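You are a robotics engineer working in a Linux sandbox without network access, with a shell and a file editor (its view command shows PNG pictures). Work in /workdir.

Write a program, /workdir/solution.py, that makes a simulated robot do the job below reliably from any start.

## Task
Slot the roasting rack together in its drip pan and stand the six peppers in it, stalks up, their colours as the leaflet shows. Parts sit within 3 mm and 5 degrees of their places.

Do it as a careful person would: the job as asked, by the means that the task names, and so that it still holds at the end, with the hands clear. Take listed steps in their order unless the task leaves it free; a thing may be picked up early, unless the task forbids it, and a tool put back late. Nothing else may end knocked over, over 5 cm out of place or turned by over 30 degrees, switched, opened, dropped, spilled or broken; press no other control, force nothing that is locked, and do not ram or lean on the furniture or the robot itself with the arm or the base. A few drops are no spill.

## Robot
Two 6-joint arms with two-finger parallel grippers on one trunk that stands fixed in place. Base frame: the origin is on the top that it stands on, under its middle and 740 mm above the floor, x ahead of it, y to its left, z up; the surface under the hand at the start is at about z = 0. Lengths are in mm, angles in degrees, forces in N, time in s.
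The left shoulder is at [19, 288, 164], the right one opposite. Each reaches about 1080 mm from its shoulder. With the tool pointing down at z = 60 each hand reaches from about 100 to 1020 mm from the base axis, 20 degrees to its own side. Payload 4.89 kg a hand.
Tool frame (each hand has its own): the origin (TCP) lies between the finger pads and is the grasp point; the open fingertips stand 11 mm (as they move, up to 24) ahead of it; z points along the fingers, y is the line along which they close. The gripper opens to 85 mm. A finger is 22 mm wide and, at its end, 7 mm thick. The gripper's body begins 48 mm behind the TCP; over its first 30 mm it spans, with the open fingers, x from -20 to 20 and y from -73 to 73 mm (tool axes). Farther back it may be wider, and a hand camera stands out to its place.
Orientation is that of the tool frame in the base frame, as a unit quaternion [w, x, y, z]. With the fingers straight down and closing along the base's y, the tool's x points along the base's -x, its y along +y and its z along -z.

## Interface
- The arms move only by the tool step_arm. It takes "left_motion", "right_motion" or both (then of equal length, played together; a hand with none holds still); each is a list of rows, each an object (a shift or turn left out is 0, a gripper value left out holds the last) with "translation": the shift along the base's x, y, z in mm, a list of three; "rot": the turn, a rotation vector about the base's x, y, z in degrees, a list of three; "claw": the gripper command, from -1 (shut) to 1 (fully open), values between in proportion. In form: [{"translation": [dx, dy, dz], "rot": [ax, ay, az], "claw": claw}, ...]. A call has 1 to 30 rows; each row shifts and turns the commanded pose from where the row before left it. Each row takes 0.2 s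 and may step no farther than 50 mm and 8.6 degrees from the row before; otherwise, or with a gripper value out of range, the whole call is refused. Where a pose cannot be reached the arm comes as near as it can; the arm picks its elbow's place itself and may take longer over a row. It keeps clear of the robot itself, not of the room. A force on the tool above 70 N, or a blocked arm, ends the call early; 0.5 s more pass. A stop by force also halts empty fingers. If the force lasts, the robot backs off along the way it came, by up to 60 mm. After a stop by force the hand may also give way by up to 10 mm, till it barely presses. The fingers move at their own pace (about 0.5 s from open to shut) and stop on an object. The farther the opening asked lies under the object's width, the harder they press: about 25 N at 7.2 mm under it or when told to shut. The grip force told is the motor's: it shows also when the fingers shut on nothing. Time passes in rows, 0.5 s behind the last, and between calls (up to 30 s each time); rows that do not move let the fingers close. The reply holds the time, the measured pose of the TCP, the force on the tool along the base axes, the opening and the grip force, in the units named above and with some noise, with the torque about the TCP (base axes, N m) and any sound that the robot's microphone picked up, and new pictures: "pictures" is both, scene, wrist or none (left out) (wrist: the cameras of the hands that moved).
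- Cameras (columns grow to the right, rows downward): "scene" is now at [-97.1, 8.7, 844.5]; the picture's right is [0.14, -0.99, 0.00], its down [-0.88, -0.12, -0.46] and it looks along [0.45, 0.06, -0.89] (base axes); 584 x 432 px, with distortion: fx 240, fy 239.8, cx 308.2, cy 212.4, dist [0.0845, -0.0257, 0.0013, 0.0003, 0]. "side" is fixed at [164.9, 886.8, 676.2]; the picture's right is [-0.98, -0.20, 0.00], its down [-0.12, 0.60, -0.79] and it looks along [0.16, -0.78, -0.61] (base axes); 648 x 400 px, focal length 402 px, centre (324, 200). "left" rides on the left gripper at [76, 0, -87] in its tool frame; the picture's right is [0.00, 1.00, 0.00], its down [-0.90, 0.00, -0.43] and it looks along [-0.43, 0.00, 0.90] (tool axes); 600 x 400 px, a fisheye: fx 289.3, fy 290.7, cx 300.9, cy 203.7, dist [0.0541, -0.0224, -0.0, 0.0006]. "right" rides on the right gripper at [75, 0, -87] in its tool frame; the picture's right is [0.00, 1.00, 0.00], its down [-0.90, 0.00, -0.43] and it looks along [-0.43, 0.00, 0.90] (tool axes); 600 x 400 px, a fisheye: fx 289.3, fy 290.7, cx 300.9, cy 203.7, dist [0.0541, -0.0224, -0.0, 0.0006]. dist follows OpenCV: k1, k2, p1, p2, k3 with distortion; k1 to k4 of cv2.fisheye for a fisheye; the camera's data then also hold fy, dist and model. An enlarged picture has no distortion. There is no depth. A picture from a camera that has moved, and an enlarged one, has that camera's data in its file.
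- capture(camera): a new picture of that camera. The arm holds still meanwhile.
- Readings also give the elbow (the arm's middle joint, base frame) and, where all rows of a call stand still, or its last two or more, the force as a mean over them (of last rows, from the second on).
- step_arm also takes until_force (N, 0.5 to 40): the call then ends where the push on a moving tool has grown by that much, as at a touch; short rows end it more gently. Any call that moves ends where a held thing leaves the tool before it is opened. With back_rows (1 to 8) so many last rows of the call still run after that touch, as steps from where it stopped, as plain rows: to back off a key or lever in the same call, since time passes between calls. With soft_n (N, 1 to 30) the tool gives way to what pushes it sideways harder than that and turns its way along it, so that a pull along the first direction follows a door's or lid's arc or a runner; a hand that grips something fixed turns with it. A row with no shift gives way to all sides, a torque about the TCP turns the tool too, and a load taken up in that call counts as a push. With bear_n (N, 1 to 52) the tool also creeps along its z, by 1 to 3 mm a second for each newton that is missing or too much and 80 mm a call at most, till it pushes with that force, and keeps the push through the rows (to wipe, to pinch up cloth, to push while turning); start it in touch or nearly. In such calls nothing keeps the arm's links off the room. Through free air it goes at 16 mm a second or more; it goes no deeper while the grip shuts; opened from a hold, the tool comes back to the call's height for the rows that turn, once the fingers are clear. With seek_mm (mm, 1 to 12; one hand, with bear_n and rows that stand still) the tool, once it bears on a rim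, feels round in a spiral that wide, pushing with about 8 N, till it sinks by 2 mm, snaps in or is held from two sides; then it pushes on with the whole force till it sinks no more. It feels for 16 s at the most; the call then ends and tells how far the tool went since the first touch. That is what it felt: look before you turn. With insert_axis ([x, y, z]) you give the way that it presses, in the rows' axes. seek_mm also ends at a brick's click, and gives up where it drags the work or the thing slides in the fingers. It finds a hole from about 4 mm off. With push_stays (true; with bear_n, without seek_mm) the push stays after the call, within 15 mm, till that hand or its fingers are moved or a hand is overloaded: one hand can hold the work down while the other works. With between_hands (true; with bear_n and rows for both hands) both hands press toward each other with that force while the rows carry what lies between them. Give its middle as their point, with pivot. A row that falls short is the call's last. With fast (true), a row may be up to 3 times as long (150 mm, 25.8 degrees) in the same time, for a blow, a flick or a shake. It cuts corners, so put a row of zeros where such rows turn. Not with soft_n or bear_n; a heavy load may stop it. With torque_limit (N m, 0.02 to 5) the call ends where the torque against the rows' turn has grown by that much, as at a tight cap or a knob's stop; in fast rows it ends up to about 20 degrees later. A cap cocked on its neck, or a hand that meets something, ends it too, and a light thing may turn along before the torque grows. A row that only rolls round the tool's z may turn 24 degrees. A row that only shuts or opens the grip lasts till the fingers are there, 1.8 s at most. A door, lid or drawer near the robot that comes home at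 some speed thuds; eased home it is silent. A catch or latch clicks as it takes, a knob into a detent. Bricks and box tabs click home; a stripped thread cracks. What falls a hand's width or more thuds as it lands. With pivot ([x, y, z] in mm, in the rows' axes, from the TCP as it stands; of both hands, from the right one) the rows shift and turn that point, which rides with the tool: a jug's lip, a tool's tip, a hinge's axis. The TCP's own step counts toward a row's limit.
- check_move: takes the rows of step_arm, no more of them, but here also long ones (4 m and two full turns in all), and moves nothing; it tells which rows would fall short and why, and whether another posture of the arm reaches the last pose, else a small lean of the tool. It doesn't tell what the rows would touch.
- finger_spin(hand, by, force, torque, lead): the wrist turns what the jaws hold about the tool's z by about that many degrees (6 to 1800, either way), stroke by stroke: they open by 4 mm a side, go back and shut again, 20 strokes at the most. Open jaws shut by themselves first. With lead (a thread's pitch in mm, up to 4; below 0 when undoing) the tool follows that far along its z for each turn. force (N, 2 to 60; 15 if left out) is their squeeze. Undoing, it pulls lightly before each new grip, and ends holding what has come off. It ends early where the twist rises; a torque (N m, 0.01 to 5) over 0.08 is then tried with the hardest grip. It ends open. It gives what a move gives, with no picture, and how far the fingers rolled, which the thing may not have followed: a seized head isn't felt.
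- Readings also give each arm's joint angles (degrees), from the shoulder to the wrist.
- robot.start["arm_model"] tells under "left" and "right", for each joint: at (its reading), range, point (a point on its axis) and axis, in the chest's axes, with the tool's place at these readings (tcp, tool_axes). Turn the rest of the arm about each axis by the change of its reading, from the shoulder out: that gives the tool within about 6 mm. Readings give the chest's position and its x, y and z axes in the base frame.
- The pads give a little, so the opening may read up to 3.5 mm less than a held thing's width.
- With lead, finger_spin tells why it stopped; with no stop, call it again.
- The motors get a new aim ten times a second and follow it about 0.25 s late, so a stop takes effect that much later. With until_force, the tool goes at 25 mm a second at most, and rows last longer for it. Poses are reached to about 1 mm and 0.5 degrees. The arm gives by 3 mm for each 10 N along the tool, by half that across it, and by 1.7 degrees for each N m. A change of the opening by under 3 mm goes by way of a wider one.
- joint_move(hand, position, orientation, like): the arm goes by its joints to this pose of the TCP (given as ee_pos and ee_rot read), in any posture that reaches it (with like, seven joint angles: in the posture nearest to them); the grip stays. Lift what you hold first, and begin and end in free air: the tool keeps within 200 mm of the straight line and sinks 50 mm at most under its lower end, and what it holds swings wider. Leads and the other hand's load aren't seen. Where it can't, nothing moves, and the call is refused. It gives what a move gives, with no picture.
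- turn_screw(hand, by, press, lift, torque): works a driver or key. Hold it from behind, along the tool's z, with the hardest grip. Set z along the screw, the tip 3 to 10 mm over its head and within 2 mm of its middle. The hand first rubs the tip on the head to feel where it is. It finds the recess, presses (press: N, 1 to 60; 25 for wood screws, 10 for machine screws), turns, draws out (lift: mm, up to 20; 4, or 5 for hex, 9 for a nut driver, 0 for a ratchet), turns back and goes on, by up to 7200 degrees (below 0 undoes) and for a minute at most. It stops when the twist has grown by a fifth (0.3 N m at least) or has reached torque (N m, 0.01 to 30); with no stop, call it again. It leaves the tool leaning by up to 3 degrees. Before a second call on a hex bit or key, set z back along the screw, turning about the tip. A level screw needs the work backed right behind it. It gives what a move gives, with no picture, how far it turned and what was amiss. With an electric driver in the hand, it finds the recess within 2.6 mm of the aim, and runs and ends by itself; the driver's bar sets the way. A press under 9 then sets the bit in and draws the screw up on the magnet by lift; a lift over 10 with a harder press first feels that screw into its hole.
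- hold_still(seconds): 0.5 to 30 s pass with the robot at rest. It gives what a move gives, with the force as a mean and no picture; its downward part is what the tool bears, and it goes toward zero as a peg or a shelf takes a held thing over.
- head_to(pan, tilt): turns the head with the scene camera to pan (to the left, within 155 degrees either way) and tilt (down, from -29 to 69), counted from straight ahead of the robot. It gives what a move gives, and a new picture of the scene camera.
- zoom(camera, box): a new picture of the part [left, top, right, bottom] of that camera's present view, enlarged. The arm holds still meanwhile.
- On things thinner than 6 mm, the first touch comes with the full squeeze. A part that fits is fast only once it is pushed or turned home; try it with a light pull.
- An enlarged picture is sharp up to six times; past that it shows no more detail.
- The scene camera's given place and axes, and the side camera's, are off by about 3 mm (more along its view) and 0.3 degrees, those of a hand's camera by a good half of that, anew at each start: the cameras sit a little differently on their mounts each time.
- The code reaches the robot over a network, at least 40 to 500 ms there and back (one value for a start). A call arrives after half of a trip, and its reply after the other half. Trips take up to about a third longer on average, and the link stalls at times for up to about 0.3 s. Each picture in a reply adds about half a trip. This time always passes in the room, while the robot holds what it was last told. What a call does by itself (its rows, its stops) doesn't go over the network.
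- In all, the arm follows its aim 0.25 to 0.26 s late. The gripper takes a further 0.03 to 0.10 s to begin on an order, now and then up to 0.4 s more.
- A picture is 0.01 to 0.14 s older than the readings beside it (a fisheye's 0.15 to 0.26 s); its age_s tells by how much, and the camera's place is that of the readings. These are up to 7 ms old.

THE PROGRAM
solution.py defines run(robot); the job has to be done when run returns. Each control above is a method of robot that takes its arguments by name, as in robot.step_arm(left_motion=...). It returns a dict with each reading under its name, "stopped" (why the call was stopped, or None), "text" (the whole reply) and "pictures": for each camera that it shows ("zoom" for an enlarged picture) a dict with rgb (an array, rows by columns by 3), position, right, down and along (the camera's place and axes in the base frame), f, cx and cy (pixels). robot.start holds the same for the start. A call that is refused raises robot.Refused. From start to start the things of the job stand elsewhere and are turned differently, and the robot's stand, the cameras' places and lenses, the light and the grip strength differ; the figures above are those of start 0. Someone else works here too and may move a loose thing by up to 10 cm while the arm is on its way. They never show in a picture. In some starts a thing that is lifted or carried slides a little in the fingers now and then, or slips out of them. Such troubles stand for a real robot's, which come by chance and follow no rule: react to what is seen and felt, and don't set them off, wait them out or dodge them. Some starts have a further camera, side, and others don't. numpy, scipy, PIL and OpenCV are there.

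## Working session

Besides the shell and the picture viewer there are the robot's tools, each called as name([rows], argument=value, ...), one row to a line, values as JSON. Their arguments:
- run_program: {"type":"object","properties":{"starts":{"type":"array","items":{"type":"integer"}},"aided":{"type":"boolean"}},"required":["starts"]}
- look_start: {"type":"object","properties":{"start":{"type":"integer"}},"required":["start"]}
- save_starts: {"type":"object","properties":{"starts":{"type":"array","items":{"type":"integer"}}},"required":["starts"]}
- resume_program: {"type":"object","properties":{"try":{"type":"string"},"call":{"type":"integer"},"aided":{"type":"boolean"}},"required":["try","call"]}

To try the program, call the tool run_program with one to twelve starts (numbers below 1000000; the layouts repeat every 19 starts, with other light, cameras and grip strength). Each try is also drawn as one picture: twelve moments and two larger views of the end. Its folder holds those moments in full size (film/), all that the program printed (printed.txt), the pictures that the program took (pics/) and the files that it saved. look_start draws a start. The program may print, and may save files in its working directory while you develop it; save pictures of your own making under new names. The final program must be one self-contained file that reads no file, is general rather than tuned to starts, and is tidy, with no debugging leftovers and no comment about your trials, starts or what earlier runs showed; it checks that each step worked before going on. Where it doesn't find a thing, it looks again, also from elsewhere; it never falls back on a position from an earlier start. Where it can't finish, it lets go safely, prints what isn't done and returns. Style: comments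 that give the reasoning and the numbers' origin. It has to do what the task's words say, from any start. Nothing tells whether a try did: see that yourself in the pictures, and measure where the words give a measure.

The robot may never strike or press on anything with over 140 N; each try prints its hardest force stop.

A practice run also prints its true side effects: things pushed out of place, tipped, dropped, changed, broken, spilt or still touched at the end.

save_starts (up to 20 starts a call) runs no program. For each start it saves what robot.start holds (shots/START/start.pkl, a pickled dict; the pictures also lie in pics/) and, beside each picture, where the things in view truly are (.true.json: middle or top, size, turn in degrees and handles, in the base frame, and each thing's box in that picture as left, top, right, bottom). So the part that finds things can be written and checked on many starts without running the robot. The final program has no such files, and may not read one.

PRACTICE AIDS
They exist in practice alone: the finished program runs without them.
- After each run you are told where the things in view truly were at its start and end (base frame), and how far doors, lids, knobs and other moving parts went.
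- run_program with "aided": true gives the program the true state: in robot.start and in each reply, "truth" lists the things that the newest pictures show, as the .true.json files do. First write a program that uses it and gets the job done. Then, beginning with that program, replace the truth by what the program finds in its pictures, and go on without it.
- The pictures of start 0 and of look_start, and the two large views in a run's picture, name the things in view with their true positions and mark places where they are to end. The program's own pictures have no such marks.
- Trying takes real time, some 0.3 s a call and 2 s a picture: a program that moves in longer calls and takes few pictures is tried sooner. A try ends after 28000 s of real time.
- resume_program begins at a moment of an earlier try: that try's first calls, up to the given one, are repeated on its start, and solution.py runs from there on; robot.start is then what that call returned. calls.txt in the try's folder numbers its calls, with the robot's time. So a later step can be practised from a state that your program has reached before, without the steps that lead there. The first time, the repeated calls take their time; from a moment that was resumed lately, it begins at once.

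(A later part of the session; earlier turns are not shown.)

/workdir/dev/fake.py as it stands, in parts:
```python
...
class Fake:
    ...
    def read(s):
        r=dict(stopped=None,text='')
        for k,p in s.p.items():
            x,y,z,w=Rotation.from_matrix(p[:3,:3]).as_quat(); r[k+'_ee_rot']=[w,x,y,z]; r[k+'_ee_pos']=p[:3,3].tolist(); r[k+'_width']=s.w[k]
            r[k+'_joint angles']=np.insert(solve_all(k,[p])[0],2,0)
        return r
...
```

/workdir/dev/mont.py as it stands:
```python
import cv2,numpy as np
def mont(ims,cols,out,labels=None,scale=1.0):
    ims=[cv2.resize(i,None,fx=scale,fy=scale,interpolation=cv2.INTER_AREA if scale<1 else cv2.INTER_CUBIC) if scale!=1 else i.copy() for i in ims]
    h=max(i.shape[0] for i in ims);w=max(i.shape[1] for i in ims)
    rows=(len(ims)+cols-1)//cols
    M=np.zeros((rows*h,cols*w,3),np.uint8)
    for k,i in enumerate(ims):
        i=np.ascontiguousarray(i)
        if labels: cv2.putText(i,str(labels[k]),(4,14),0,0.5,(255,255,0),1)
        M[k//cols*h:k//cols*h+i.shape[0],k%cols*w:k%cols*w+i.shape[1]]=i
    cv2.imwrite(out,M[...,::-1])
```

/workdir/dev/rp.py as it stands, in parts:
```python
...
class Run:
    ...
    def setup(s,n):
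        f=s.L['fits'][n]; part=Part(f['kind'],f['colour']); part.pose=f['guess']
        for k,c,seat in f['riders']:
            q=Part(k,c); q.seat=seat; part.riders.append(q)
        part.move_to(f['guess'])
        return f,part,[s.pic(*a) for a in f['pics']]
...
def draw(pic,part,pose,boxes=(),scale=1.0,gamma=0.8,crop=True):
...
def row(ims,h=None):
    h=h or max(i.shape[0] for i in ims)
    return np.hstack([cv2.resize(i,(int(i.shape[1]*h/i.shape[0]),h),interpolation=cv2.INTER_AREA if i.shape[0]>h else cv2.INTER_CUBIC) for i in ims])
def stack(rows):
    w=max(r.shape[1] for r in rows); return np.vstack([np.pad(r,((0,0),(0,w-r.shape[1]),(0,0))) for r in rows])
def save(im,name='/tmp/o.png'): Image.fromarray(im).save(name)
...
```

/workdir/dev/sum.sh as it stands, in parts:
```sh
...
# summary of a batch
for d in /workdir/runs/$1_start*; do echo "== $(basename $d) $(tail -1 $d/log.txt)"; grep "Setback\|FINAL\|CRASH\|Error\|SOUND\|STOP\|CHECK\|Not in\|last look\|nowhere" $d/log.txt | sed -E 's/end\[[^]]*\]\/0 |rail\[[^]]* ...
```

run_program(starts=[400,401,402,403,404,405,406,407,408,409,410,411], aided=true)

```text
start 400: the program ran to its end; ended at 1614 s after 809 calls; force stops 0; side effects: none; picture: runs/033_start400/film.png
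truly, at the start (base frame, mm): drip pan middle [339.0, 126.0, 13.0], turned -1.0 degrees; rack end middle [340.0, -60.0, 51.0], turned 0.0 degrees; rack rail middle [240.0, 405.0, 26.0], turned -90.0 degrees; rack end middle [340.0, -107.0, 51.0], turned 0.0 degrees; rack rail middle [288.0, 405.0, 26.0], turned -90.0 degrees; holed plate middle [415.0, 406.0, 24.0], turned 92.0 degrees; red pepper middle [398.0, -223.0, 24.0], turned -4.0 degrees; yellow pepper middle [282.0, -170.0, 24.0], turned 4.0 degrees; green pepper middle [282.0, -276.0, 24.0], turned 3.0 degrees; green pepper middle [398.0, -170.0, 24.0], turned -175.0 degrees; yellow pepper middle [398.0, -276.0, 24.0], turned 178.0 degrees; red pepper middle [282.0, -223.0, 24.0], turned 174.0 degrees; roasting rack leaflet middle [605.0, 155.0, 133.0], turned -91.0 degrees; blue dish cloth middle [331.0, -422.0, 19.0]; pepper board middle [340.0, -175.0, 12.0], turned -90.0 degrees
truly, at the end (base frame, mm): drip pan middle [339.0, 126.0, 13.0], turned -1.0 degrees; rack end middle [244.0, 128.0, 46.0], turned 89.0 degrees; rack rail middle [340.0, 180.0, 49.0], turned -1.0 degrees; rack end middle [434.0, 124.0, 46.0], turned 89.0 degrees; rack rail middle [337.0, 73.0, 49.0], turned 179.0 degrees; holed plate middle [339.0, 126.0, 79.0], turned -1.0 degrees; red pepper middle [396.0, 157.0, 67.0], turned 85.0 degrees; yellow pepper middle [340.0, 158.0, 67.0], turned -118.0 degrees; green pepper middle [394.0, 93.0, 67.0], turned 92.0 degrees; green pepper middle [284.0, 160.0, 67.0], turned 80.0 degrees; yellow pepper middle [338.0, 94.0, 67.0], turned 119.0 degrees; red pepper middle [282.0, 96.0, 67.0], turned 36.0 degrees

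start 401: the program ran to its end; ended at 2385 s after 1230 calls; force stops 0; side effects: none; picture: runs/033_start401/film.png
truly, at the start (base frame, mm): drip pan middle [295.0, 162.0, 13.0], turned -96.0 degrees; rack end middle [290.0, -10.0, 51.0], turned 0.0 degrees; rack rail middle [188.0, 464.0, 26.0], turned -94.0 degrees; rack end middle [290.0, -57.0, 51.0], turned 0.0 degrees; rack rail middle [235.0, 461.0, 26.0], turned -94.0 degrees; holed plate middle [337.0, 455.0, 24.0], turned -94.0 degrees; red pepper middle [348.0, -173.0, 24.0], turned -4.0 degrees; yellow pepper middle [232.0, -120.0, 24.0], turned 4.0 degrees; green pepper middle [232.0, -226.0, 24.0], turned 3.0 degrees; green pepper middle [348.0, -120.0, 24.0], turned -175.0 degrees; yellow pepper middle [348.0, -226.0, 24.0], turned 178.0 degrees; red pepper middle [232.0, -173.0, 24.0], turned 174.0 degrees; roasting rack leaflet middle [548.0, 223.0, 133.0], turned -90.0 degrees; rack board middle [287.0, 458.0, 11.0], turned -94.0 degrees
truly, at the end (base frame, mm): drip pan middle [295.0, 162.0, 13.0], turned -96.0 degrees; rack end middle [285.0, -61.0, 50.0], turned 0.0 degrees; rack rail middle [188.0, 464.0, 26.0], turned -94.0 degrees; rack end middle [293.0, -90.0, 59.0], turned 0.0 degrees; rack rail middle [235.0, 461.0, 26.0], turned -94.0 degrees; holed plate middle [337.0, 455.0, 24.0], turned -94.0 degrees; red pepper middle [347.0, -194.0, 24.0], turned -17.0 degrees; yellow pepper middle [231.0, -139.0, 24.0], turned -33.0 degrees; green pepper middle [231.0, -246.0, 24.0], turned -17.0 degrees; green pepper middle [348.0, -141.0, 24.0], turned 177.0 degrees; yellow pepper middle [347.0, -247.0, 24.0], turned -176.0 degrees; red pepper middle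 [231.0, -194.0, 24.0], turned 161.0 degrees

start 402: the program ran to its end; ended at 2429 s after 1051 calls; force stops 0; side effects: none; picture: runs/033_start402/film.png
truly, at the start (base frame, mm): drip pan middle [321.0, 165.0, 13.0], turned -83.0 degrees; rack end middle [340.0, -10.0, 51.0], turned 0.0 degrees; rack rail middle [244.0, 468.0, 26.0], turned -92.0 degrees; rack end middle [340.0, -57.0, 51.0], turned 0.0 degrees; rack rail middle [292.0, 466.0, 26.0], turned -92.0 degrees; holed plate middle [484.0, 477.0, 23.0], turned 0.0 degrees; red pepper middle [398.0, -173.0, 24.0], turned -4.0 degrees; yellow pepper middle [282.0, -120.0, 24.0], turned 4.0 degrees; green pepper middle [282.0, -226.0, 24.0], turned 3.0 degrees; green pepper middle [398.0, -120.0, 24.0], turned -175.0 degrees; yellow pepper middle [398.0, -226.0, 24.0], turned 178.0 degrees; red pepper middle [282.0, -173.0, 24.0], turned 174.0 degrees; roasting rack leaflet middle [594.0, 172.0, 133.0], turned -90.0 degrees; blue dish cloth middle [331.0, -372.0, 19.0]; pepper board middle [340.0, -125.0, 12.0], turned -90.0 degrees; rack board middle [344.0, 465.0, 11.0], turned -92.0 degrees
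truly, at the end (base frame, mm): drip pan middle [321.0, 165.0, 13.0], turned -83.0 degrees; rack end middle [309.0, 260.0, 46.0], turned -173.0 degrees; rack rail middle [199.0, 469.0, 2.0], turned -92.0 degrees; rack end middle [334.0, 71.0, 46.0], turned 7.0 degrees; rack rail middle [375.0, 173.0, 49.0], turned -83.0 degrees; holed plate middle [484.0, 477.0, 23.0], turned 0.0 degrees; red pepper middle [398.0, -173.0, 24.0], turned -4.0 degrees; yellow pepper middle [282.0, -120.0, 24.0], turned 4.0 degrees; green pepper middle [282.0, -226.0, 24.0], turned 2.0 degrees; green pepper middle [398.0, -120.0, 24.0], turned -175.0 degrees; yellow pepper middle [398.0, -226.0, 24.0], turned 178.0 degrees; red pepper middle [282.0, -173.0, 24.0], turned 174.0 degrees

start 403: the program ran to its end; ended at 1303 s after 718 calls; force stops 0; side effects: none; picture: runs/033_start403/film.png
truly, at the start (base frame, mm): drip pan middle [313.0, 168.0, 13.0], turned 99.0 degrees; rack end middle [288.0, -13.0, 51.0], turned 1.0 degrees; rack rail middle [190.0, 455.0, 26.0], turned -90.0 degrees; rack end middle [289.0, -60.0, 51.0], turned 1.0 degrees; rack rail middle [238.0, 455.0, 26.0], turned -90.0 degrees; holed plate middle [340.0, 455.0, 24.0], turned -90.0 degrees; red pepper middle [349.0, -175.0, 24.0], turned -3.0 degrees; yellow pepper middle [232.0, -124.0, 24.0], turned 5.0 degrees; green pepper middle [234.0, -230.0, 24.0], turned 4.0 degrees; green pepper middle [348.0, -122.0, 24.0], turned -174.0 degrees; yellow pepper middle [350.0, -228.0, 24.0], turned 179.0 degrees; red pepper middle [233.0, -177.0, 24.0], turned 175.0 degrees; roasting rack leaflet middle [560.0, 152.0, 133.0], turned -90.0 degrees; pepper board middle [290.0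, -128.0, 12.0], turned -89.0 degrees; blue dish cloth middle [281.0, -372.0, 19.0]; rack board middle [290.0, 455.0, 11.0], turned -90.0 degrees
truly, at the end (base frame, mm): drip pan middle [313.0, 168.0, 13.0], turned 99.0 degrees; rack end middle [328.0, 74.0, 46.0], turned 9.0 degrees; rack rail middle [260.0, 159.0, 49.0], turned -81.0 degrees; rack end middle [298.0, 262.0, 46.0], turned 9.0 degrees; rack rail middle [366.0, 177.0, 49.0], turned -81.0 degrees; holed plate middle [314.0, 168.0, 79.0], turned -81.0 degrees; red pepper middle [273.0, 218.0, 67.0], turned 98.0 degrees; yellow pepper middle [345.0, 173.0, 67.0], turned -138.0 degrees; green pepper middle [291.0, 108.0, 67.0], turned 101.0 degrees; green pepper middle [337.0, 229.0, 67.0], turned -42.0 degrees; yellow pepper middle [282.0, 163.0, 67.0], turned 35.0 degrees; red pepper middle [354.0, 118.0, 67.0], turned 101.0 degrees

start 404: the program ran to its end; ended at 1307 s after 743 calls; force stops 0; side effects: none; picture: runs/033_start404/film.png
truly, at the start (base frame, mm): drip pan middle [248.0, 156.0, 13.0], turned 93.0 degrees; rack end middle [290.0, -10.0, 51.0], turned 0.0 degrees; rack rail middle [196.0, 459.0, 26.0], turned -88.0 degrees; rack end middle [290.0, -57.0, 51.0], turned 0.0 degrees; rack rail middle [244.0, 461.0, 26.0], turned -88.0 degrees; holed plate middle [346.0, 464.0, 24.0], turned -88.0 degrees; red pepper middle [348.0, -173.0, 24.0], turned -4.0 degrees; yellow pepper middle [232.0, -120.0, 24.0], turned 4.0 degrees; green pepper middle [232.0, -226.0, 24.0], turned 3.0 degrees; green pepper middle [348.0, -120.0, 24.0], turned -175.0 degrees; yellow pepper middle [348.0, -226.0, 24.0], turned 178.0 degrees; red pepper middle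 [232.0, -173.0, 24.0], turned 174.0 degrees; roasting rack leaflet middle [542.0, 183.0, 133.0], turned -90.0 degrees; rack board middle [296.0, 463.0, 11.0], turned -88.0 degrees; blue dish cloth middle [281.0, -372.0, 19.0]
truly, at the end (base frame, mm): drip pan middle [248.0, 156.0, 13.0], turned 93.0 degrees; rack end middle [242.0, 251.0, 46.0], turned -177.0 degrees; rack rail middle [194.0, 153.0, 49.0], turned -87.0 degrees; rack end middle [253.0, 61.0, 46.0], turned 3.0 degrees; rack rail middle [301.0, 159.0, 49.0], turned -87.0 degrees; holed plate middle [247.0, 156.0, 79.0], turned -87.0 degrees; red pepper middle [212.0, 210.0, 67.0], turned 176.0 degrees; yellow pepper middle [215.0, 154.0, 67.0], turned -38.0 degrees; green pepper middle [218.0, 98.0, 67.0], turned 119.0 degrees; green pepper middle [276.0, 213.0, 67.0], turned 100.0 degrees; yellow pepper middle [279.0, 157.0, 67.0], turned -123.0 degrees; red pepper middle [282.0, 101.0, 67.0], turned 119.0 degrees

start 405: the program ran to its end; ended at 1878 s after 799 calls; force stops 0; side effects: none; picture: runs/033_start405/film.png
truly, at the start (base frame, mm): drip pan middle [208.0, 109.0, 13.0], turned -5.0 degrees; rack end middle [290.0, -60.0, 51.0], turned 0.0 degrees; rack rail middle [198.0, 409.0, 26.0], turned -86.0 degrees; rack end middle [290.0, -107.0, 51.0], turned 0.0 degrees; rack rail middle [245.0, 412.0, 26.0], turned -86.0 degrees; holed plate middle [347.0, 419.0, 24.0], turned -86.0 degrees; red pepper middle [348.0, -223.0, 24.0], turned -4.0 degrees; yellow pepper middle [232.0, -170.0, 24.0], turned 4.0 degrees; green pepper middle [232.0, -276.0, 24.0], turned 3.0 degrees; green pepper middle [348.0, -170.0, 24.0], turned -175.0 degrees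; yellow pepper middle [348.0, -276.0, 24.0], turned 178.0 degrees; red pepper middle [232.0, -223.0, 24.0], turned 174.0 degrees; roasting rack leaflet middle [547.0, 135.0, 133.0], turned -91.0 degrees; blue dish cloth middle [281.0, -422.0, 19.0]
truly, at the end (base frame, mm): drip pan middle [208.0, 109.0, 13.0], turned -5.0 degrees; rack end middle [336.0, 7.0, 14.0], turned 6.0 degrees; rack rail middle [198.0, 409.0, 26.0], turned -86.0 degrees; rack end middle [114.0, 118.0, 46.0], turned 85.0 degrees; rack rail middle [245.0, 412.0, 26.0], turned -86.0 degrees; holed plate middle [347.0, 419.0, 24.0], turned -86.0 degrees; red pepper middle [348.0, -223.0, 24.0], turned -10.0 degrees; yellow pepper middle [232.0, -169.0, 24.0], turned -30.0 degrees; green pepper middle [232.0, -275.0, 24.0], turned -30.0 degrees; green pepper middle [348.0, -169.0, 24.0], turned -140.0 degrees; yellow pepper middle [348.0, -275.0, 24.0], turned -149.0 degrees; red pepper middle [232.0, -223.0, 24.0], turned 164.0 degrees

start 406: the program ran to its end; ended at 1394 s after 815 calls; force stops 1, the hardest at 70 N; side effects: rack plate was dropped, not set down; rack end1 was dropped, not set down; picture: runs/033_start406/film.png
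truly, at the start (base frame, mm): drip pan middle [285.0, 120.0, 13.0], turned 3.0 degrees; rack end middle [340.0, -60.0, 51.0], turned 0.0 degrees; rack rail middle [231.0, 402.0, 26.0], turned -95.0 degrees; rack end middle [340.0, -107.0, 51.0], turned 0.0 degrees; rack rail middle [279.0, 397.0, 26.0], turned -95.0 degrees; holed plate middle [381.0, 388.0, 24.0], turned -95.0 degrees; red pepper middle [398.0, -223.0, 24.0], turned -4.0 degrees; yellow pepper middle [282.0, -170.0, 24.0], turned 4.0 degrees; green pepper middle [282.0, -276.0, 24.0], turned 3.0 degrees; green pepper middle [398.0, -170.0, 24.0], turned -175.0 degrees; yellow pepper middle [398.0, -276.0, 24.0], turned 178.0 degrees; red pepper middle [282.0, -223.0, 24.0], turned 174.0 degrees; roasting rack leaflet middle [582.0, 143.0, 133.0], turned -90.0 degrees; blue dish cloth middle [331.0, -422.0, 19.0]; pepper board middle [340.0, -175.0, 12.0], turned -90.0 degrees
truly, at the end (base frame, mm): drip pan middle [285.0, 120.0, 13.0], turned 3.0 degrees; rack end middle [380.0, 125.0, 46.0], turned 93.0 degrees; rack rail middle [288.0, 67.0, 49.0], turned -177.0 degrees; rack end middle [190.0, 116.0, 46.0], turned -87.0 degrees; rack rail middle [282.0, 175.0, 49.0], turned 3.0 degrees; holed plate middle [285.0, 121.0, 79.0], turned -177.0 degrees; red pepper middle [230.0, 87.0, 67.0], turned 48.0 degrees; yellow pepper middle [283.0, 153.0, 67.0], turned 102.0 degrees; green pepper middle [342.0, 92.0, 67.0], turned 101.0 degrees; green pepper middle [227.0, 150.0, 67.0], turned 77.0 degrees; yellow pepper middle [286.0, 89.0, 67.0], turned 97.0 degrees; red pepper middle [339.0, 156.0, 67.0], turned -102.0 degrees

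start 407: the program ran to its end; ended at 1697 s after 884 calls; force stops 0; side effects: none; picture: runs/033_start407/film.png
truly, at the start (base frame, mm): drip pan middle [310.0, 174.0, 13.0], turned -85.0 degrees; rack end middle [290.0, -10.0, 51.0], turned 0.0 degrees; rack rail middle [205.0, 462.0, 26.0], turned -89.0 degrees; rack end middle [290.0, -57.0, 51.0], turned 0.0 degrees; rack rail middle [253.0, 464.0, 26.0], turned -89.0 degrees; holed plate middle [355.0, 466.0, 24.0], turned -89.0 degrees; red pepper middle [348.0, -173.0, 24.0], turned -4.0 degrees; yellow pepper middle [232.0, -120.0, 24.0], turned 4.0 degrees; green pepper middle [232.0, -226.0, 24.0], turned 3.0 degrees; green pepper middle [348.0, -120.0, 24.0], turned -175.0 degrees; yellow pepper middle [348.0, -226.0, 24.0], turned 178.0 degrees; red pepper middle [232.0, -173.0, 24.0], turned 174.0 degrees; roasting rack leaflet middle [548.0, 258.0, 133.0], turned -90.0 degrees; pepper board middle [290.0, -125.0, 12.0], turned -90.0 degrees; blue dish cloth middle [281.0, -372.0, 19.0]
truly, at the end (base frame, mm): drip pan middle [310.0, 174.0, 13.0], turned -85.0 degrees; rack end middle [318.0, 79.0, 46.0], turned 5.0 degrees; rack rail middle [256.0, 169.0, 49.0], turned -85.0 degrees; rack end middle [301.0, 269.0, 46.0], turned 5.0 degrees; rack rail middle [363.0, 179.0, 49.0], turned -85.0 degrees; holed plate middle [310.0, 174.0, 79.0], turned -85.0 degrees; red pepper middle [274.0, 227.0, 67.0], turned 31.0 degrees; yellow pepper middle [342.0, 176.0, 67.0], turned 17.0 degrees; green pepper middle [337.0, 232.0, 67.0], turned 93.0 degrees; green pepper middle [283.0, 115.0, 67.0], turned 150.0 degrees; yellow pepper middle [278.0, 171.0, 67.0],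 turned 68.0 degrees; red pepper middle [347.0, 121.0, 67.0], turned 102.0 degrees

start 408: the program ran to its end; ended at 1366 s after 838 calls; force stops 0; side effects: none; picture: runs/033_start408/film.png
truly, at the start (base frame, mm): drip pan middle [254.0, 182.0, 13.0], turned 164.0 degrees; rack end middle [340.0, -10.0, 51.0], turned 0.0 degrees; rack rail middle [240.0, 455.0, 26.0], turned -90.0 degrees; rack end middle [340.0, -57.0, 51.0], turned 0.0 degrees; rack rail middle [288.0, 455.0, 26.0], turned -90.0 degrees; holed plate middle [396.0, 462.0, 24.0], turned 78.0 degrees; red pepper middle [398.0, -173.0, 24.0], turned -4.0 degrees; yellow pepper middle [282.0, -120.0, 24.0], turned 4.0 degrees; green pepper middle [282.0, -226.0, 24.0], turned 3.0 degrees; green pepper middle [398.0, -120.0, 24.0], turned -175.0 degrees; yellow pepper middle [398.0, -226.0, 24.0], turned 178.0 degrees; red pepper middle [282.0, -173.0, 24.0], turned 174.0 degrees; roasting rack leaflet middle [609.0, 190.0, 133.0], turned -92.0 degrees; pepper board middle [340.0, -125.0, 12.0], turned -90.0 degrees; blue dish cloth middle [331.0, -372.0, 19.0]; rack board middle [340.0, 455.0, 11.0], turned -90.0 degrees
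truly, at the end (base frame, mm): drip pan middle [254.0, 182.0, 13.0], turned 164.0 degrees; rack end middle [345.0, 155.0, 46.0], turned 74.0 degrees; rack rail middle [269.0, 234.0, 49.0], turned -16.0 degrees; rack end middle [162.0, 209.0, 46.0], turned 74.0 degrees; rack rail middle [238.0, 130.0, 49.0], turned -16.0 degrees; holed plate middle [254.0, 182.0, 79.0], turned -17.0 degrees; red pepper middle [191.0, 167.0, 67.0], turned 68.0 degrees; yellow pepper middle [263.0, 212.0, 67.0], turned -113.0 degrees; green pepper middle [299.0, 135.0, 67.0], turned 116.0 degrees; green pepper middle [210.0, 229.0, 67.0], turned 82.0 degrees; yellow pepper middle [245.0, 151.0, 67.0], turned 78.0 degrees; red pepper middle [317.0, 197.0, 67.0], turned -133.0 degrees

start 409: the program ran to its end; ended at 1549 s after 845 calls; force stops 0; side effects: none; picture: runs/033_start409/film.png
truly, at the start (base frame, mm): drip pan middle [280.0, 155.0, 13.0], turned -17.0 degrees; rack end middle [292.0, -11.0, 51.0], turned 0.0 degrees; rack rail middle [194.0, 461.0, 26.0], turned -86.0 degrees; rack end middle [292.0, -58.0, 51.0], turned 0.0 degrees; rack rail middle [242.0, 464.0, 26.0], turned -86.0 degrees; holed plate middle [341.0, 500.0, 24.0], turned -75.0 degrees; red pepper middle [350.0, -174.0, 24.0], turned -4.0 degrees; yellow pepper middle [234.0, -121.0, 24.0], turned 4.0 degrees; green pepper middle [234.0, -227.0, 24.0], turned 3.0 degrees; green pepper middle [350.0, -121.0, 24.0], turned -175.0 degrees; yellow pepper middle [350.0, -227.0, 24.0], turned 178.0 degrees; red pepper middle [234.0, -174.0, 24.0], turned 174.0 degrees; roasting rack leaflet middle [559.0, 156.0, 133.0], turned -91.0 degrees; pepper board middle [292.0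, -126.0, 12.0], turned -90.0 degrees; blue dish cloth middle [281.0, -372.0, 19.0]; rack board middle [294.0, 467.0, 11.0], turned -86.0 degrees
truly, at the end (base frame, mm): drip pan middle [280.0, 155.0, 13.0], turned -17.0 degrees; rack end middle [371.0, 128.0, 46.0], turned 73.0 degrees; rack rail middle [264.0, 103.0, 49.0], turned -16.0 degrees; rack end middle [189.0, 182.0, 46.0], turned 73.0 degrees; rack rail middle [295.0, 206.0, 49.0], turned -16.0 degrees; holed plate middle [280.0, 154.0, 79.0], turned -17.0 degrees; red pepper middle [217.0, 140.0, 67.0], turned 60.0 degrees; yellow pepper middle [289.0, 185.0, 67.0], turned -121.0 degrees; green pepper middle [324.0, 108.0, 67.0], turned 100.0 degrees; green pepper middle [235.0, 201.0, 67.0], turned 81.0 degrees; yellow pepper middle [271.0, 124.0, 67.0], turned 81.0 degrees; red pepper middle [343.0, 169.0, 67.0], turned -95.0 degrees

start 410: the program ran to its end; ended at 1353 s after 798 calls; force stops 0; side effects: none; picture: runs/033_start410/film.png
truly, at the start (base frame, mm): drip pan middle [297.0, 114.0, 13.0], turned 104.0 degrees; rack end middle [291.0, -65.0, 51.0], turned -1.0 degrees; rack rail middle [186.0, 417.0, 26.0], turned -92.0 degrees; rack end middle [290.0, -112.0, 51.0], turned -1.0 degrees; rack rail middle [234.0, 415.0, 26.0], turned -92.0 degrees; holed plate middle [336.0, 411.0, 24.0], turned -92.0 degrees; red pepper middle [346.0, -229.0, 24.0], turned -5.0 degrees; yellow pepper middle [231.0, -174.0, 24.0], turned 3.0 degrees; green pepper middle [229.0, -280.0, 24.0], turned 2.0 degrees; green pepper middle [347.0, -176.0, 24.0], turned -176.0 degrees; yellow pepper middle [346.0, -282.0, 24.0], turned 177.0 degrees; red pepper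 middle [231.0, -227.0, 24.0], turned 173.0 degrees; roasting rack leaflet middle [531.0, 116.0, 133.0], turned -90.0 degrees; blue dish cloth middle [281.0, -422.0, 19.0]; pepper board middle [289.0, -180.0, 12.0], turned -91.0 degrees; rack board middle [286.0, 413.0, 11.0], turned -92.0 degrees
truly, at the end (base frame, mm): drip pan middle [297.0, 114.0, 13.0], turned 104.0 degrees; rack end middle [319.0, 22.0, 46.0], turned 14.0 degrees; rack rail middle [245.0, 101.0, 49.0], turned 103.0 degrees; rack end middle [275.0, 207.0, 46.0], turned 14.0 degrees; rack rail middle [350.0, 127.0, 49.0], turned 103.0 degrees; holed plate middle [297.0, 115.0, 79.0], turned -77.0 degrees; red pepper middle [253.0, 162.0, 67.0], turned 104.0 degrees; yellow pepper middle [329.0, 122.0, 67.0], turned 1.0 degrees; green pepper middle [315.0, 177.0, 67.0], turned 104.0 degrees; green pepper middle [279.0, 53.0, 67.0], turned 76.0 degrees; yellow pepper middle [266.0, 107.0, 67.0], turned 39.0 degrees; red pepper middle [342.0, 68.0, 67.0], turned 100.0 degrees

start 411: the program ran to its end; ended at 3351 s after 1439 calls; force stops 0; side effects: none; picture: runs/033_start411/film.png
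truly, at the start (base frame, mm): drip pan middle [96.0, 186.0, 13.0], turned -160.0 degrees; rack end middle [290.0, -10.0, 51.0], turned 0.0 degrees; rack rail middle [190.0, 455.0, 26.0], turned -90.0 degrees; rack end middle [290.0, -57.0, 51.0], turned 0.0 degrees; rack rail middle [238.0, 455.0, 26.0], turned -90.0 degrees; holed plate middle [413.0, 465.0, 24.0], turned 177.0 degrees; red pepper middle [348.0, -173.0, 24.0], turned -4.0 degrees; yellow pepper middle [232.0, -120.0, 24.0], turned 4.0 degrees; green pepper middle [232.0, -226.0, 24.0], turned 3.0 degrees; green pepper middle [348.0, -120.0, 24.0], turned -175.0 degrees; yellow pepper middle [348.0, -226.0, 24.0], turned 178.0 degrees; red pepper middle [232.0, -173.0, 24.0], turned 174.0 degrees; roasting rack leaflet middle [531.0, 154.0, 133.0], turned -90.0 degrees; blue dish cloth middle [281.0, -372.0, 19.0]; pepper board middle [290.0, -125.0, 12.0], turned -90.0 degrees
truly, at the end (base frame, mm): drip pan middle [96.0, 186.0, 13.0], turned -160.0 degrees; rack end middle [289.0, 9.0, 51.0], turned 1.0 degrees; rack rail middle [190.0, 455.0, 26.0], turned -90.0 degrees; rack end middle [281.0, -17.0, 55.0], turned 1.0 degrees; rack rail middle [238.0, 455.0, 26.0], turned -90.0 degrees; holed plate middle [413.0, 465.0, 24.0], turned 177.0 degrees; red pepper middle [349.0, -158.0, 24.0], turned 3.0 degrees; yellow pepper middle [233.0, -106.0, 24.0], turned 24.0 degrees; green pepper middle [234.0, -214.0, 24.0], turned 38.0 degrees; green pepper middle [349.0, -105.0, 24.0], turned 154.0 degrees; yellow pepper middle [349.0, -211.0, 24.0], turned -168.0 degrees; red pepper middle [234.0, -159.0, 24.0], turned 171.0 degrees
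```

```bash
cd /workdir; for s in 401 411; do echo == $s; grep -v "found\|board\|creep\|gripped\|colours\|calibrated" runs/033_start$s/log.txt | sed -E 's/  +/ /g' | cut -c1-150 | head -34; done
```

```text
== 401
 121 #72 PLAN {0: 'drop', 3: 'drop', 8: 'drop'}
 121 #72 EVENT drop end [ 29.2 -65.6 0.0] 0.02975506237209216
 140 #74 take end right cost 0 at [289.8 -11.1 51.0] tip [ 0.0 0.0 38.4] dir [ 0.0 0.0 -10.0] cpu 21
 149 #80 fit79 take end s0.68 n244 moved[-0.1 0.7 -0.1] err[-0.3 -0.5 -0.1] yaw0.0 lean0.3/0
 159 #86 insert right end
 160 #88 EVENT letting fall at [291.9 -1.4 108.3] lean 0
 170 #96 fit87(15) measure end s0.27 n248 moved[25.0 0.1 -5.5] 14.9deg !!err[24.8 0.6 37.7] yaw0.2 lean15.2/0
 170 #96 Setback: the pictures do not show how the end lies in the hand.
 176 #99 insert right end
 190 #109 fit102(15) measure end s0.18 n266 moved[ 7.3 -0.7 -7.0] 20.2deg !!err[ 8.1 2.0 35.7] yaw-0.3 lean20.3/4
 190 #109 Setback: the pictures do not show how the end lies in the hand.
 196 #112 insert right end
 209 #122 fit119(15) measure end s0.19 n271 moved[ 8.5 -0.7 -6.4] 20.4deg !!err[ 9.0 2.5 36.6] yaw0.1 lean20.7/4
 209 #122 Setback: the pictures do not show how the end lies in the hand.
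 216 #125 insert right end
 255 #136 fit133(15) measure end s0.28 n249 moved[-3.7 0.3 -7.5] 5.0deg !!err[-3.4 -0.3 35.3] yaw-0.0 lean5.1/2
 255 #136 Setback: the pictures do not show how the end lies in the hand.
 262 #139 lay_down right end
 284 #150 fit153(15) measure end s0.26 n259 moved[19.5 -0.1 8.2] 11.1deg !!err[19.7 -1.7 51.0] yaw0.5 lean11.4/3
 288 #152 touch f8 short 21.8 [0.1, 0.0, 0.2]
 300 #158 take end left cost 0 at [289.8 -11.1 51.0] tip [ 0.0 0.0 38.4] dir [ 0.0 0.0 -10.0] cpu 49
 305 #163 fit163 take end s0.13 n244 moved[ 3.9 -0.0 0.0] !!err[ 4.7 22.9 -4.0] yaw-0.4 lean0.2/37
 305 #163 Setback: the end is not where it was.
 309 #165 locate end
 408 #215 fit257 sightings end s0.61 n349 moved[ -4.6 -6.6 -17.9] !!err[-60.4 453.9 -31.7] yaw86.3 lean11.9/37
 408 #215 fit258 sightings end s0.59 n349 moved[ -4.5 -6.2 -17.8] !!err[-58.5 481.4 -31.6] yaw86.2 lean11.8/37
 460 #243 fit260 sightings end s0.79 n426 moved[ 2.6 -5.8 3.3] err[-0.5 -0.3 -0.5] yaw0.0 lean4.2/4
 568 #298 located end False 
 568 #298 One end is nowhere to be seen.
 568 #298 take end left cost 10 at [289.2 -60.2 50.8] tip [-17.0 0.0 38.4] dir [ 0.0 0.0 -10.0] cpu 92
 584 #304 fit376 take end s0.68 n246 moved[ 0.6 -0.0 -0.1] err[-0.1 -0.2 -0.3] yaw0.1 lean4.1/4
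 590 #307 touch f8 short 17.4 [-0.8, 2.5, 3.7]
 590 #307 Setback: the left hand touched something short of the end.
 594 #310 locate end
== 411
 137 #72 PLAN {0: 'drop', 3: 'drop', 10: 'drop'}
 137 #72 EVENT drop end [-54.8 -20.7 0.0] 0.05028125036431594
 137 #72 take end left cost 0 at [290.2 -58.4 50.9] tip [ 0.0 0.0 38.4] dir [ 0.0 0.0 -10.0] cpu 21
 160 #78 fit82 take end s0.71 n254 moved[ 0.2 1.0 -0.1] err[ 0.4 -0.4 -0.1] yaw0.2 lean0.5/0
 173 #84 insert left end
 175 #86 EVENT letting fall at [281.5 -55.7 109.3] lean 0
 179 #88 Setback: the end has slipped out of the left hand.
 182 #90 locate end
 247 #117 fit144 sightings end s0.68 n561 moved[ 0.2 -1.5 -0.0] err[ 0.4 -1.2 -2.0] yaw0.1 lean36.6/37
 247 #117 located end True err[ 0.4 -1.2 -2.0] yaw0.1 lean36.6/37
 247 #117 Setback: no end lies within reach.
 247 #117 locate end
 302 #141 fit220 sightings end s0.68 n486 moved[0.5 0.3 0.0] err[ 0.4 -1.0 -1.0] yaw0.2 lean4.1/4
 302 #141 fit221 sightings end s0.68 n486 moved[0.5 0.3 0.1] err[ 0.4 -1.0 -1.0] yaw0.2 lean4.1/4
 302 #141 fit222 sightings end s0.69 n562 moved[ 0.4 0.2 -0.3] err[ 0.8 -0.9 -1.9] yaw0.1 lean36.9/37
 302 #141 fit223 sightings end s0.68 n486 moved[ 1.4 -3.4 -2.5] err[ 0.4 -1.0 -1.0] yaw0.2 lean4.1/4
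 302 #141 located end True err[ 0.8 -0.9 -1.9] yaw0.1 lean36.9/37
 302 #141 locate end
 371 #166 fit296 sightings end s0.73 n431 moved[-0.4 -0.6 0.1] err[ 0.1 -1.4 -1.0] yaw0.1 lean4.1/4
 371 #166 fit297 sightings end s0.73 n431 moved[-0.4 -0.6 0.1] err[ 0.1 -1.4 -1.0] yaw0.1 lean4.1/4
 371 #166 fit298 sightings end s0.73 n431 moved[-0.5 -0.7 0.1] err[ 0.1 -1.4 -1.0] yaw0.1 lean4.1/4
 371 #166 located end True err[ 0.1 -1.4 -1.0] yaw0.1 lean4.1/4
 371 #166 Setback: no end lies within reach.
 371 #166 locate end
 439 #191 fit374 sightings end s0.68 n478 moved[-0.2 -0.2 0.1] err[ 0.1 -1.3 -1.0] yaw0.1 lean4.2/4
 439 #191 fit375 sightings end s0.68 n478 moved[-0.2 -0.2 0.1] err[ 0.1 -1.3 -1.0] yaw0.1 lean4.2/4
 439 #191 fit376 sightings end s0.69 n559 moved[-0.2 -0.3 -0.4] err[ 0.4 -1.1 -1.9] yaw0.2 lean36.7/37
 439 #191 fit377 sightings end s0.68 n477 moved[-1.9 1.3 -7.2] err[ 0.1 -1.3 -0.9] yaw0.1 lean4.2/4
 439 #191 fit378 sightings end s0.68 n479 moved[-2.2 4.9 9.7] err[ 0.1 -1.3 -1.1] yaw0.2 lean4.2/4
 439 #191 located end True err[ 0.4 -1.1 -1.9] yaw0.2 lean36.7/37
 439 #191 locate end
 496 #215 fit448 sightings end s0.73 n432 moved[ 0.1 -0.3 0.5] err[ 0.3 -1.0 -0.7] yaw0.2 lean4.3/4
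 496 #215 fit449 sightings end s0.73 n432 moved[ 0.1 -0.3 0.6] err[ 0.3 -1.0 -0.7] yaw0.2 lean4.3/4
 496 #215 fit450 sightings end s0.73 n431 moved[ 0.1 -0.3 0.7] err[ 0.3 -1.0 -0.7] yaw0.2 lean4.3/4
```

```bash
cd /workdir; f(){ grep -v "found\|board\|creep\|gripped\|colours\|calibrated\|sightings\|locate " runs/033_start$1/log.txt | sed -E 's/  +/ /g' | cut -c1-140; }; echo 402; f 402 | grep -A14 "EVENT drop rail" | tail -11; echo 405; f 405 | grep -A12 "letting fall" | head -14; echo 406; f 406 | grep -B7 -A3 STOP
```

```text
402
 427 #242 Setback: the rail has slipped out of the right hand.
 516 #275 located rail True err[-0.6 -0.4 -1.2] yaw-0.3 lean91.8/90
 526 #277 take rail right cost 16 at [291.5 465.8 24.6] tip [-0.6 -0.0 20.6] dir [ 2.6 0.0 -9.7] cpu 87
 538 #283 fit354 take rail s0.85 n170 moved[ 0.7 -0.2 -0.0] err[ 0.2 -0.3 -1.4] yaw0.1 lean0.1/0
 549 #289 insert right rail
 551 #291 EVENT letting fall at [278.9 419.3 166.3] lean 4
 553 #292 SOUND heard: thud
 555 #293 Setback: the rail has slipped out of the right hand.
 629 #322 located rail True err[ 0.1 -0.5 -1.7] yaw0.1 lean63.6/64
 642 #324 take rail right cost 36 at [268.1 422.5 17.3] tip [-40.0 -3.8 14.1] dir [ 0.0 -9.0 -4.4] touch cpu 117
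 650 #329 fit466 take rail s0.76 n210 moved[ 0.7 -1.9 -1.6] !!err[ 0.7 -2.4 -3.3] yaw0.1 lean63.3/64
405
 243 #125 EVENT letting fall at [297.2 -33.2 109.7] lean 0
 246 #127 Setback: the end has slipped out of the left hand.
 306 #155 located end True err[-0.4 0.5 -0.9] yaw-0.2 lean72.3/73
 306 #155 Setback: no end lies within reach.
 368 #179 located end True err[-0.4 1.1 -0.8] yaw-0.1 lean72.5/73
 368 #179 Setback: no end lies within reach.
 428 #203 located end True err[-0.3 1.1 -0.8] yaw-0.1 lean72.5/73
 428 #203 Setback: no end lies within reach.
 497 #228 located end True err[-0.2 0.6 -0.9] yaw-0.2 lean72.3/73
 497 #228 Setback: no end lies within reach.
 562 #253 located end True err[-0.5 0.6 -0.7] yaw-0.2 lean72.3/73
 562 #253 Setback: no end lies within reach.
 616 #277 located end True err[-0.3 1.0 -0.7] yaw-0.1 lean72.5/73
406
 153 #84 insert left end
 156 #86 EVENT letting fall at [328.6 -74.3 171.3] lean 4
 157 #87 SOUND heard: thud
 159 #88 Setback: the end has slipped out of the left hand.
 225 #116 located end True err[-1.1 0.1 -0.4] yaw-0.2 lean90.0/90
 225 #116 take end right cost 33 at [ 160.9 -130.9 6.6] tip [-33.0 -5.3 30.0] dir [ -0.0 -10.0 -0.0] touch cpu 40
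 241 #122 fit159 take end s0.87 n280 moved[ 0.3 0.2 -0.7] err[-0.8 0.3 -1.1] yaw-0.2 lean89.7/90
 251 #128 STOP stopped in row 3 (right hand): the force on the tool passed its limit at 70 N (the readings are from after the stop); the com
 251 #128 Setback: the right hand was stopped: stopped in row 3 (right hand): the force on the tool passed its limit at 70 N (the readings a
 264 #136 take end right cost 33 at [ 161.2 -130.7 5.9] tip [-33.0 -4.7 30.0] dir [ -0.0 -10.0 -0.1] touch cpu 41
 272 #138 SOUND heard: thud
```

```bash
cd /workdir; cat dev/fake.py; cat dev/fallen.py; python3 - <<'E'
import glob,cv2,numpy as np,pickle
rows=[]
for s,k in ((411,0),(402,-1),(405,-1)):
    exec(open('/workdir/dev/rp.py').read().split("if __name__")[0])
    R=Run('033_start%d'%s); F=[n for n,f in enumerate(R.L['fits']) if f['by'].endswith('<sightings') and f['support']>.55]
    f,part,pics=R.setup(F[k]); rows.append(row([draw(p,part,f['pose'],f['boxes'],1.0,crop=False) for p in pics],400))
save(stack(rows))
E
```

```text
# a perfect robot without cameras, started from a logged state
exec(open('/workdir/dev/rp.py').read().split("if __name__")[0])
class Stop(Exception): pass
class Fake:
    class Refused(Exception): pass
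    def __init__(s,aims,widths=(85,85)):
        s.p=dict(zip(('left','right'),aims)); s.w=dict(zip(('left','right'),widths)); s.trace=[]; s.start=s.read(); s.start['pictures']={}
    def read(s):
        r=dict(stopped=None,text='')
        for k,p in s.p.items():
            x,y,z,w=Rotation.from_matrix(p[:3,:3]).as_quat(); r[k+'_ee_rot']=[w,x,y,z]; r[k+'_ee_pos']=p[:3,3].tolist(); r[k+'_width']=s.w[k]
            r[k+'_joint angles']=np.insert(solve_all(k,[p])[0],2,0)
        return r
    def step_arm(s,**k):
        side='left' if 'left_motion' in k else 'right'
        for row in k[side+'_motion']:
            s.p[side]=moved(s.p[side],row['translation'],row['rot']); s.trace.append((side,dict(s.p)))
        return s.read()
    def check_move(s,**k): return s.read()
    def capture(s,**k): raise Stop
    zoom=capture
def job_at(R,call):
    st=[s for s in R.L['states'] if s['call']<=call][-1]
    P=st['parts']; w=[85 if h[1] is None else 31.5 if P[h[1]][1] else 4 for h in st['hands']]
    F=Fake([h[3] for h in st['hands']],w); job=Job(F); s=job.shop
    s.pieces=[Part(k,c) for k,c,*_ in P[4:]]; A=[s.leaflet,s.pan]+s.boards+s.pieces
    for p,(k,c,pose,last,seat) in zip(A,P):
        p.pose,p.last_seen=pose,last
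        if seat is not None: p.seat=SEATS[k][seat]; s.pan.riders.append(p)
    s.colours,s.homes=st['colours'],st['homes']
    for h,(m,i,g,aim) in zip(s.hands,st['hands']): h.mount,h.part,h.grip,h.aim,h.asked=m,None if i is None else A[i],g,aim,0
    return job,F
def pairs(P,n=3):
    a,b=[skeleton(k,solve_all(k,[P[k]]))[1][0] for k in('left','right')]
    d=segment_distance(a[:,None],b[None])-LINK_RADII[:,None]-LINK_RADII
    return ' '.join('%s-%s %.0f'%(LINKS[i],LINKS[j],d[i,j]) for i,j in zip(*np.unravel_index(np.argsort(d.ravel())[:n],d.shape)))
# share of plausible fallen poses from which the planner finds a pick
exec(open('/workdir/dev/fake.py').read())
def surface(p):
    if p.colour: return np.array([(r*np.cos(a),r*np.sin(a),z) for z,r in zip(PEPPER_Z,PEPPER_RADIUS) for a in np.linspace(0,6.28,12)]+[(0,0,92)])
    P=[]
    for xs,ys,zs in SOLIDS[p.kind]:
        P+=list(itertools.product(*[np.linspace(a,b,2+int((b-a)/6)) for a,b in (xs,ys,zs)]))
    return np.array(P)
def settle(p,xy,yaw,boxes,rng):
    base=turn(y=90) if p.colour else turn(x=90*rng.choice([-1,1])) if p.kind!='plate' else np.eye(4)
    base=base@shift(z=-(50 if p.colour else 33 if p.kind=='end' else MIDDLES[p.kind])); S=surface(p)
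    g=np.mgrid[-170:170:2.,-170:170:2.].reshape(2,-1).T+xy; H=ground(np.column_stack([g,0*g[:,0]]),boxes).reshape(170,170)
    def pose(v): return shift(xy[0]+v[2],xy[1]+v[3])@turn(z=yaw+v[4])@turn(v[0],v[1])@base
    def z(v):
        q=apply(pose(v),S); i=np.clip(((q[:,:2]-xy+170)/2+.5).astype(int),0,169); return (H[i[:,0],i[:,1]]-q[:,2]).max()
    v=np.zeros(5); best=z(v); sc=np.array([0,1,.7,.7,1]) if p.colour else np.array([1,1,.1,.1,.1])
    for step in np.geomspace(12,.3,500):
        w=v+rng.normal(size=5)*step*sc*(rng.uniform(size=5)<.6); h=z(w)
        if h<best-0.02*np.abs(w-v)[2:].sum() and np.abs(w[:2]).max()<60 and np.abs(w[2:4]).max()<45: v,best=w,h
    return raised(pose(v),best)
def cases(n,seed,kinds):
    rng=np.random.default_rng(seed); runs=sorted(glob.glob('/workdir/runs/026_*')); Rs={}
    for k in range(n):
        r=os.path.basename(runs[rng.integers(len(runs))]); R=Rs.setdefault(r,None) or Run(r); Rs[r]=R
        kind=kinds[k%len(kinds)]
        sts=[st for st in R.L['states'] if any(h[1] is not None and st['parts'][h[1]][0]==kind for h in st['hands'])]
        st=sts[rng.integers(len(sts))]; job,F=job_at(R,st['call']); s=job.shop; h=job.holder(); p=h.part; a=p.middle()
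        for h in s.hands: h.part=None; h.joints=PARKED
        s.choose_parking(); name,seat=next((nm,se) for nm,se in job.steps() if not s.is_filled(se) and nm==p.name)
        b=p.middle(s.pan.pose@seat); t=rng.uniform(0,1); xy=(a*(1-t)+b*t)[:2]+rng.normal(size=2)*25
        p.pose=settle(p,xy,rng.uniform(0,360),s.boxes(p),rng); yield k,r,job,p,seat
if __name__=='__main__':
    res={}
    for k,r,job,p,seat in cases(int(sys.argv[1]),int(sys.argv[2]),sys.argv[3].split(',')):
        t=time.time(); s=job.shop; how='NONE'
        for nm in ('direct','indirect','anyhow'):
            if hasattr(Planner,nm) and (pick:=getattr(Planner,nm)(Planner(s,p,seat),p.pose)): how=nm; break
        res.setdefault(p.kind,[]).append(how)
        if how in('NONE','anyhow'): print(k,r,p.kind,how,'at',p.middle().round(),'pan',apply(inverse(s.pan.pose),p.middle()).round()[:2],'riders',len(s.pan.riders),'slope x %.0f z %.0f'%tuple(np.degrees(np.arcsin(p.pose[2,[0,2]]))),'%.0fs'%(time.time()-t),flush=True)
    for k,v in res.items(): print(k,{h:v.count(h) for h in set(v)})
```

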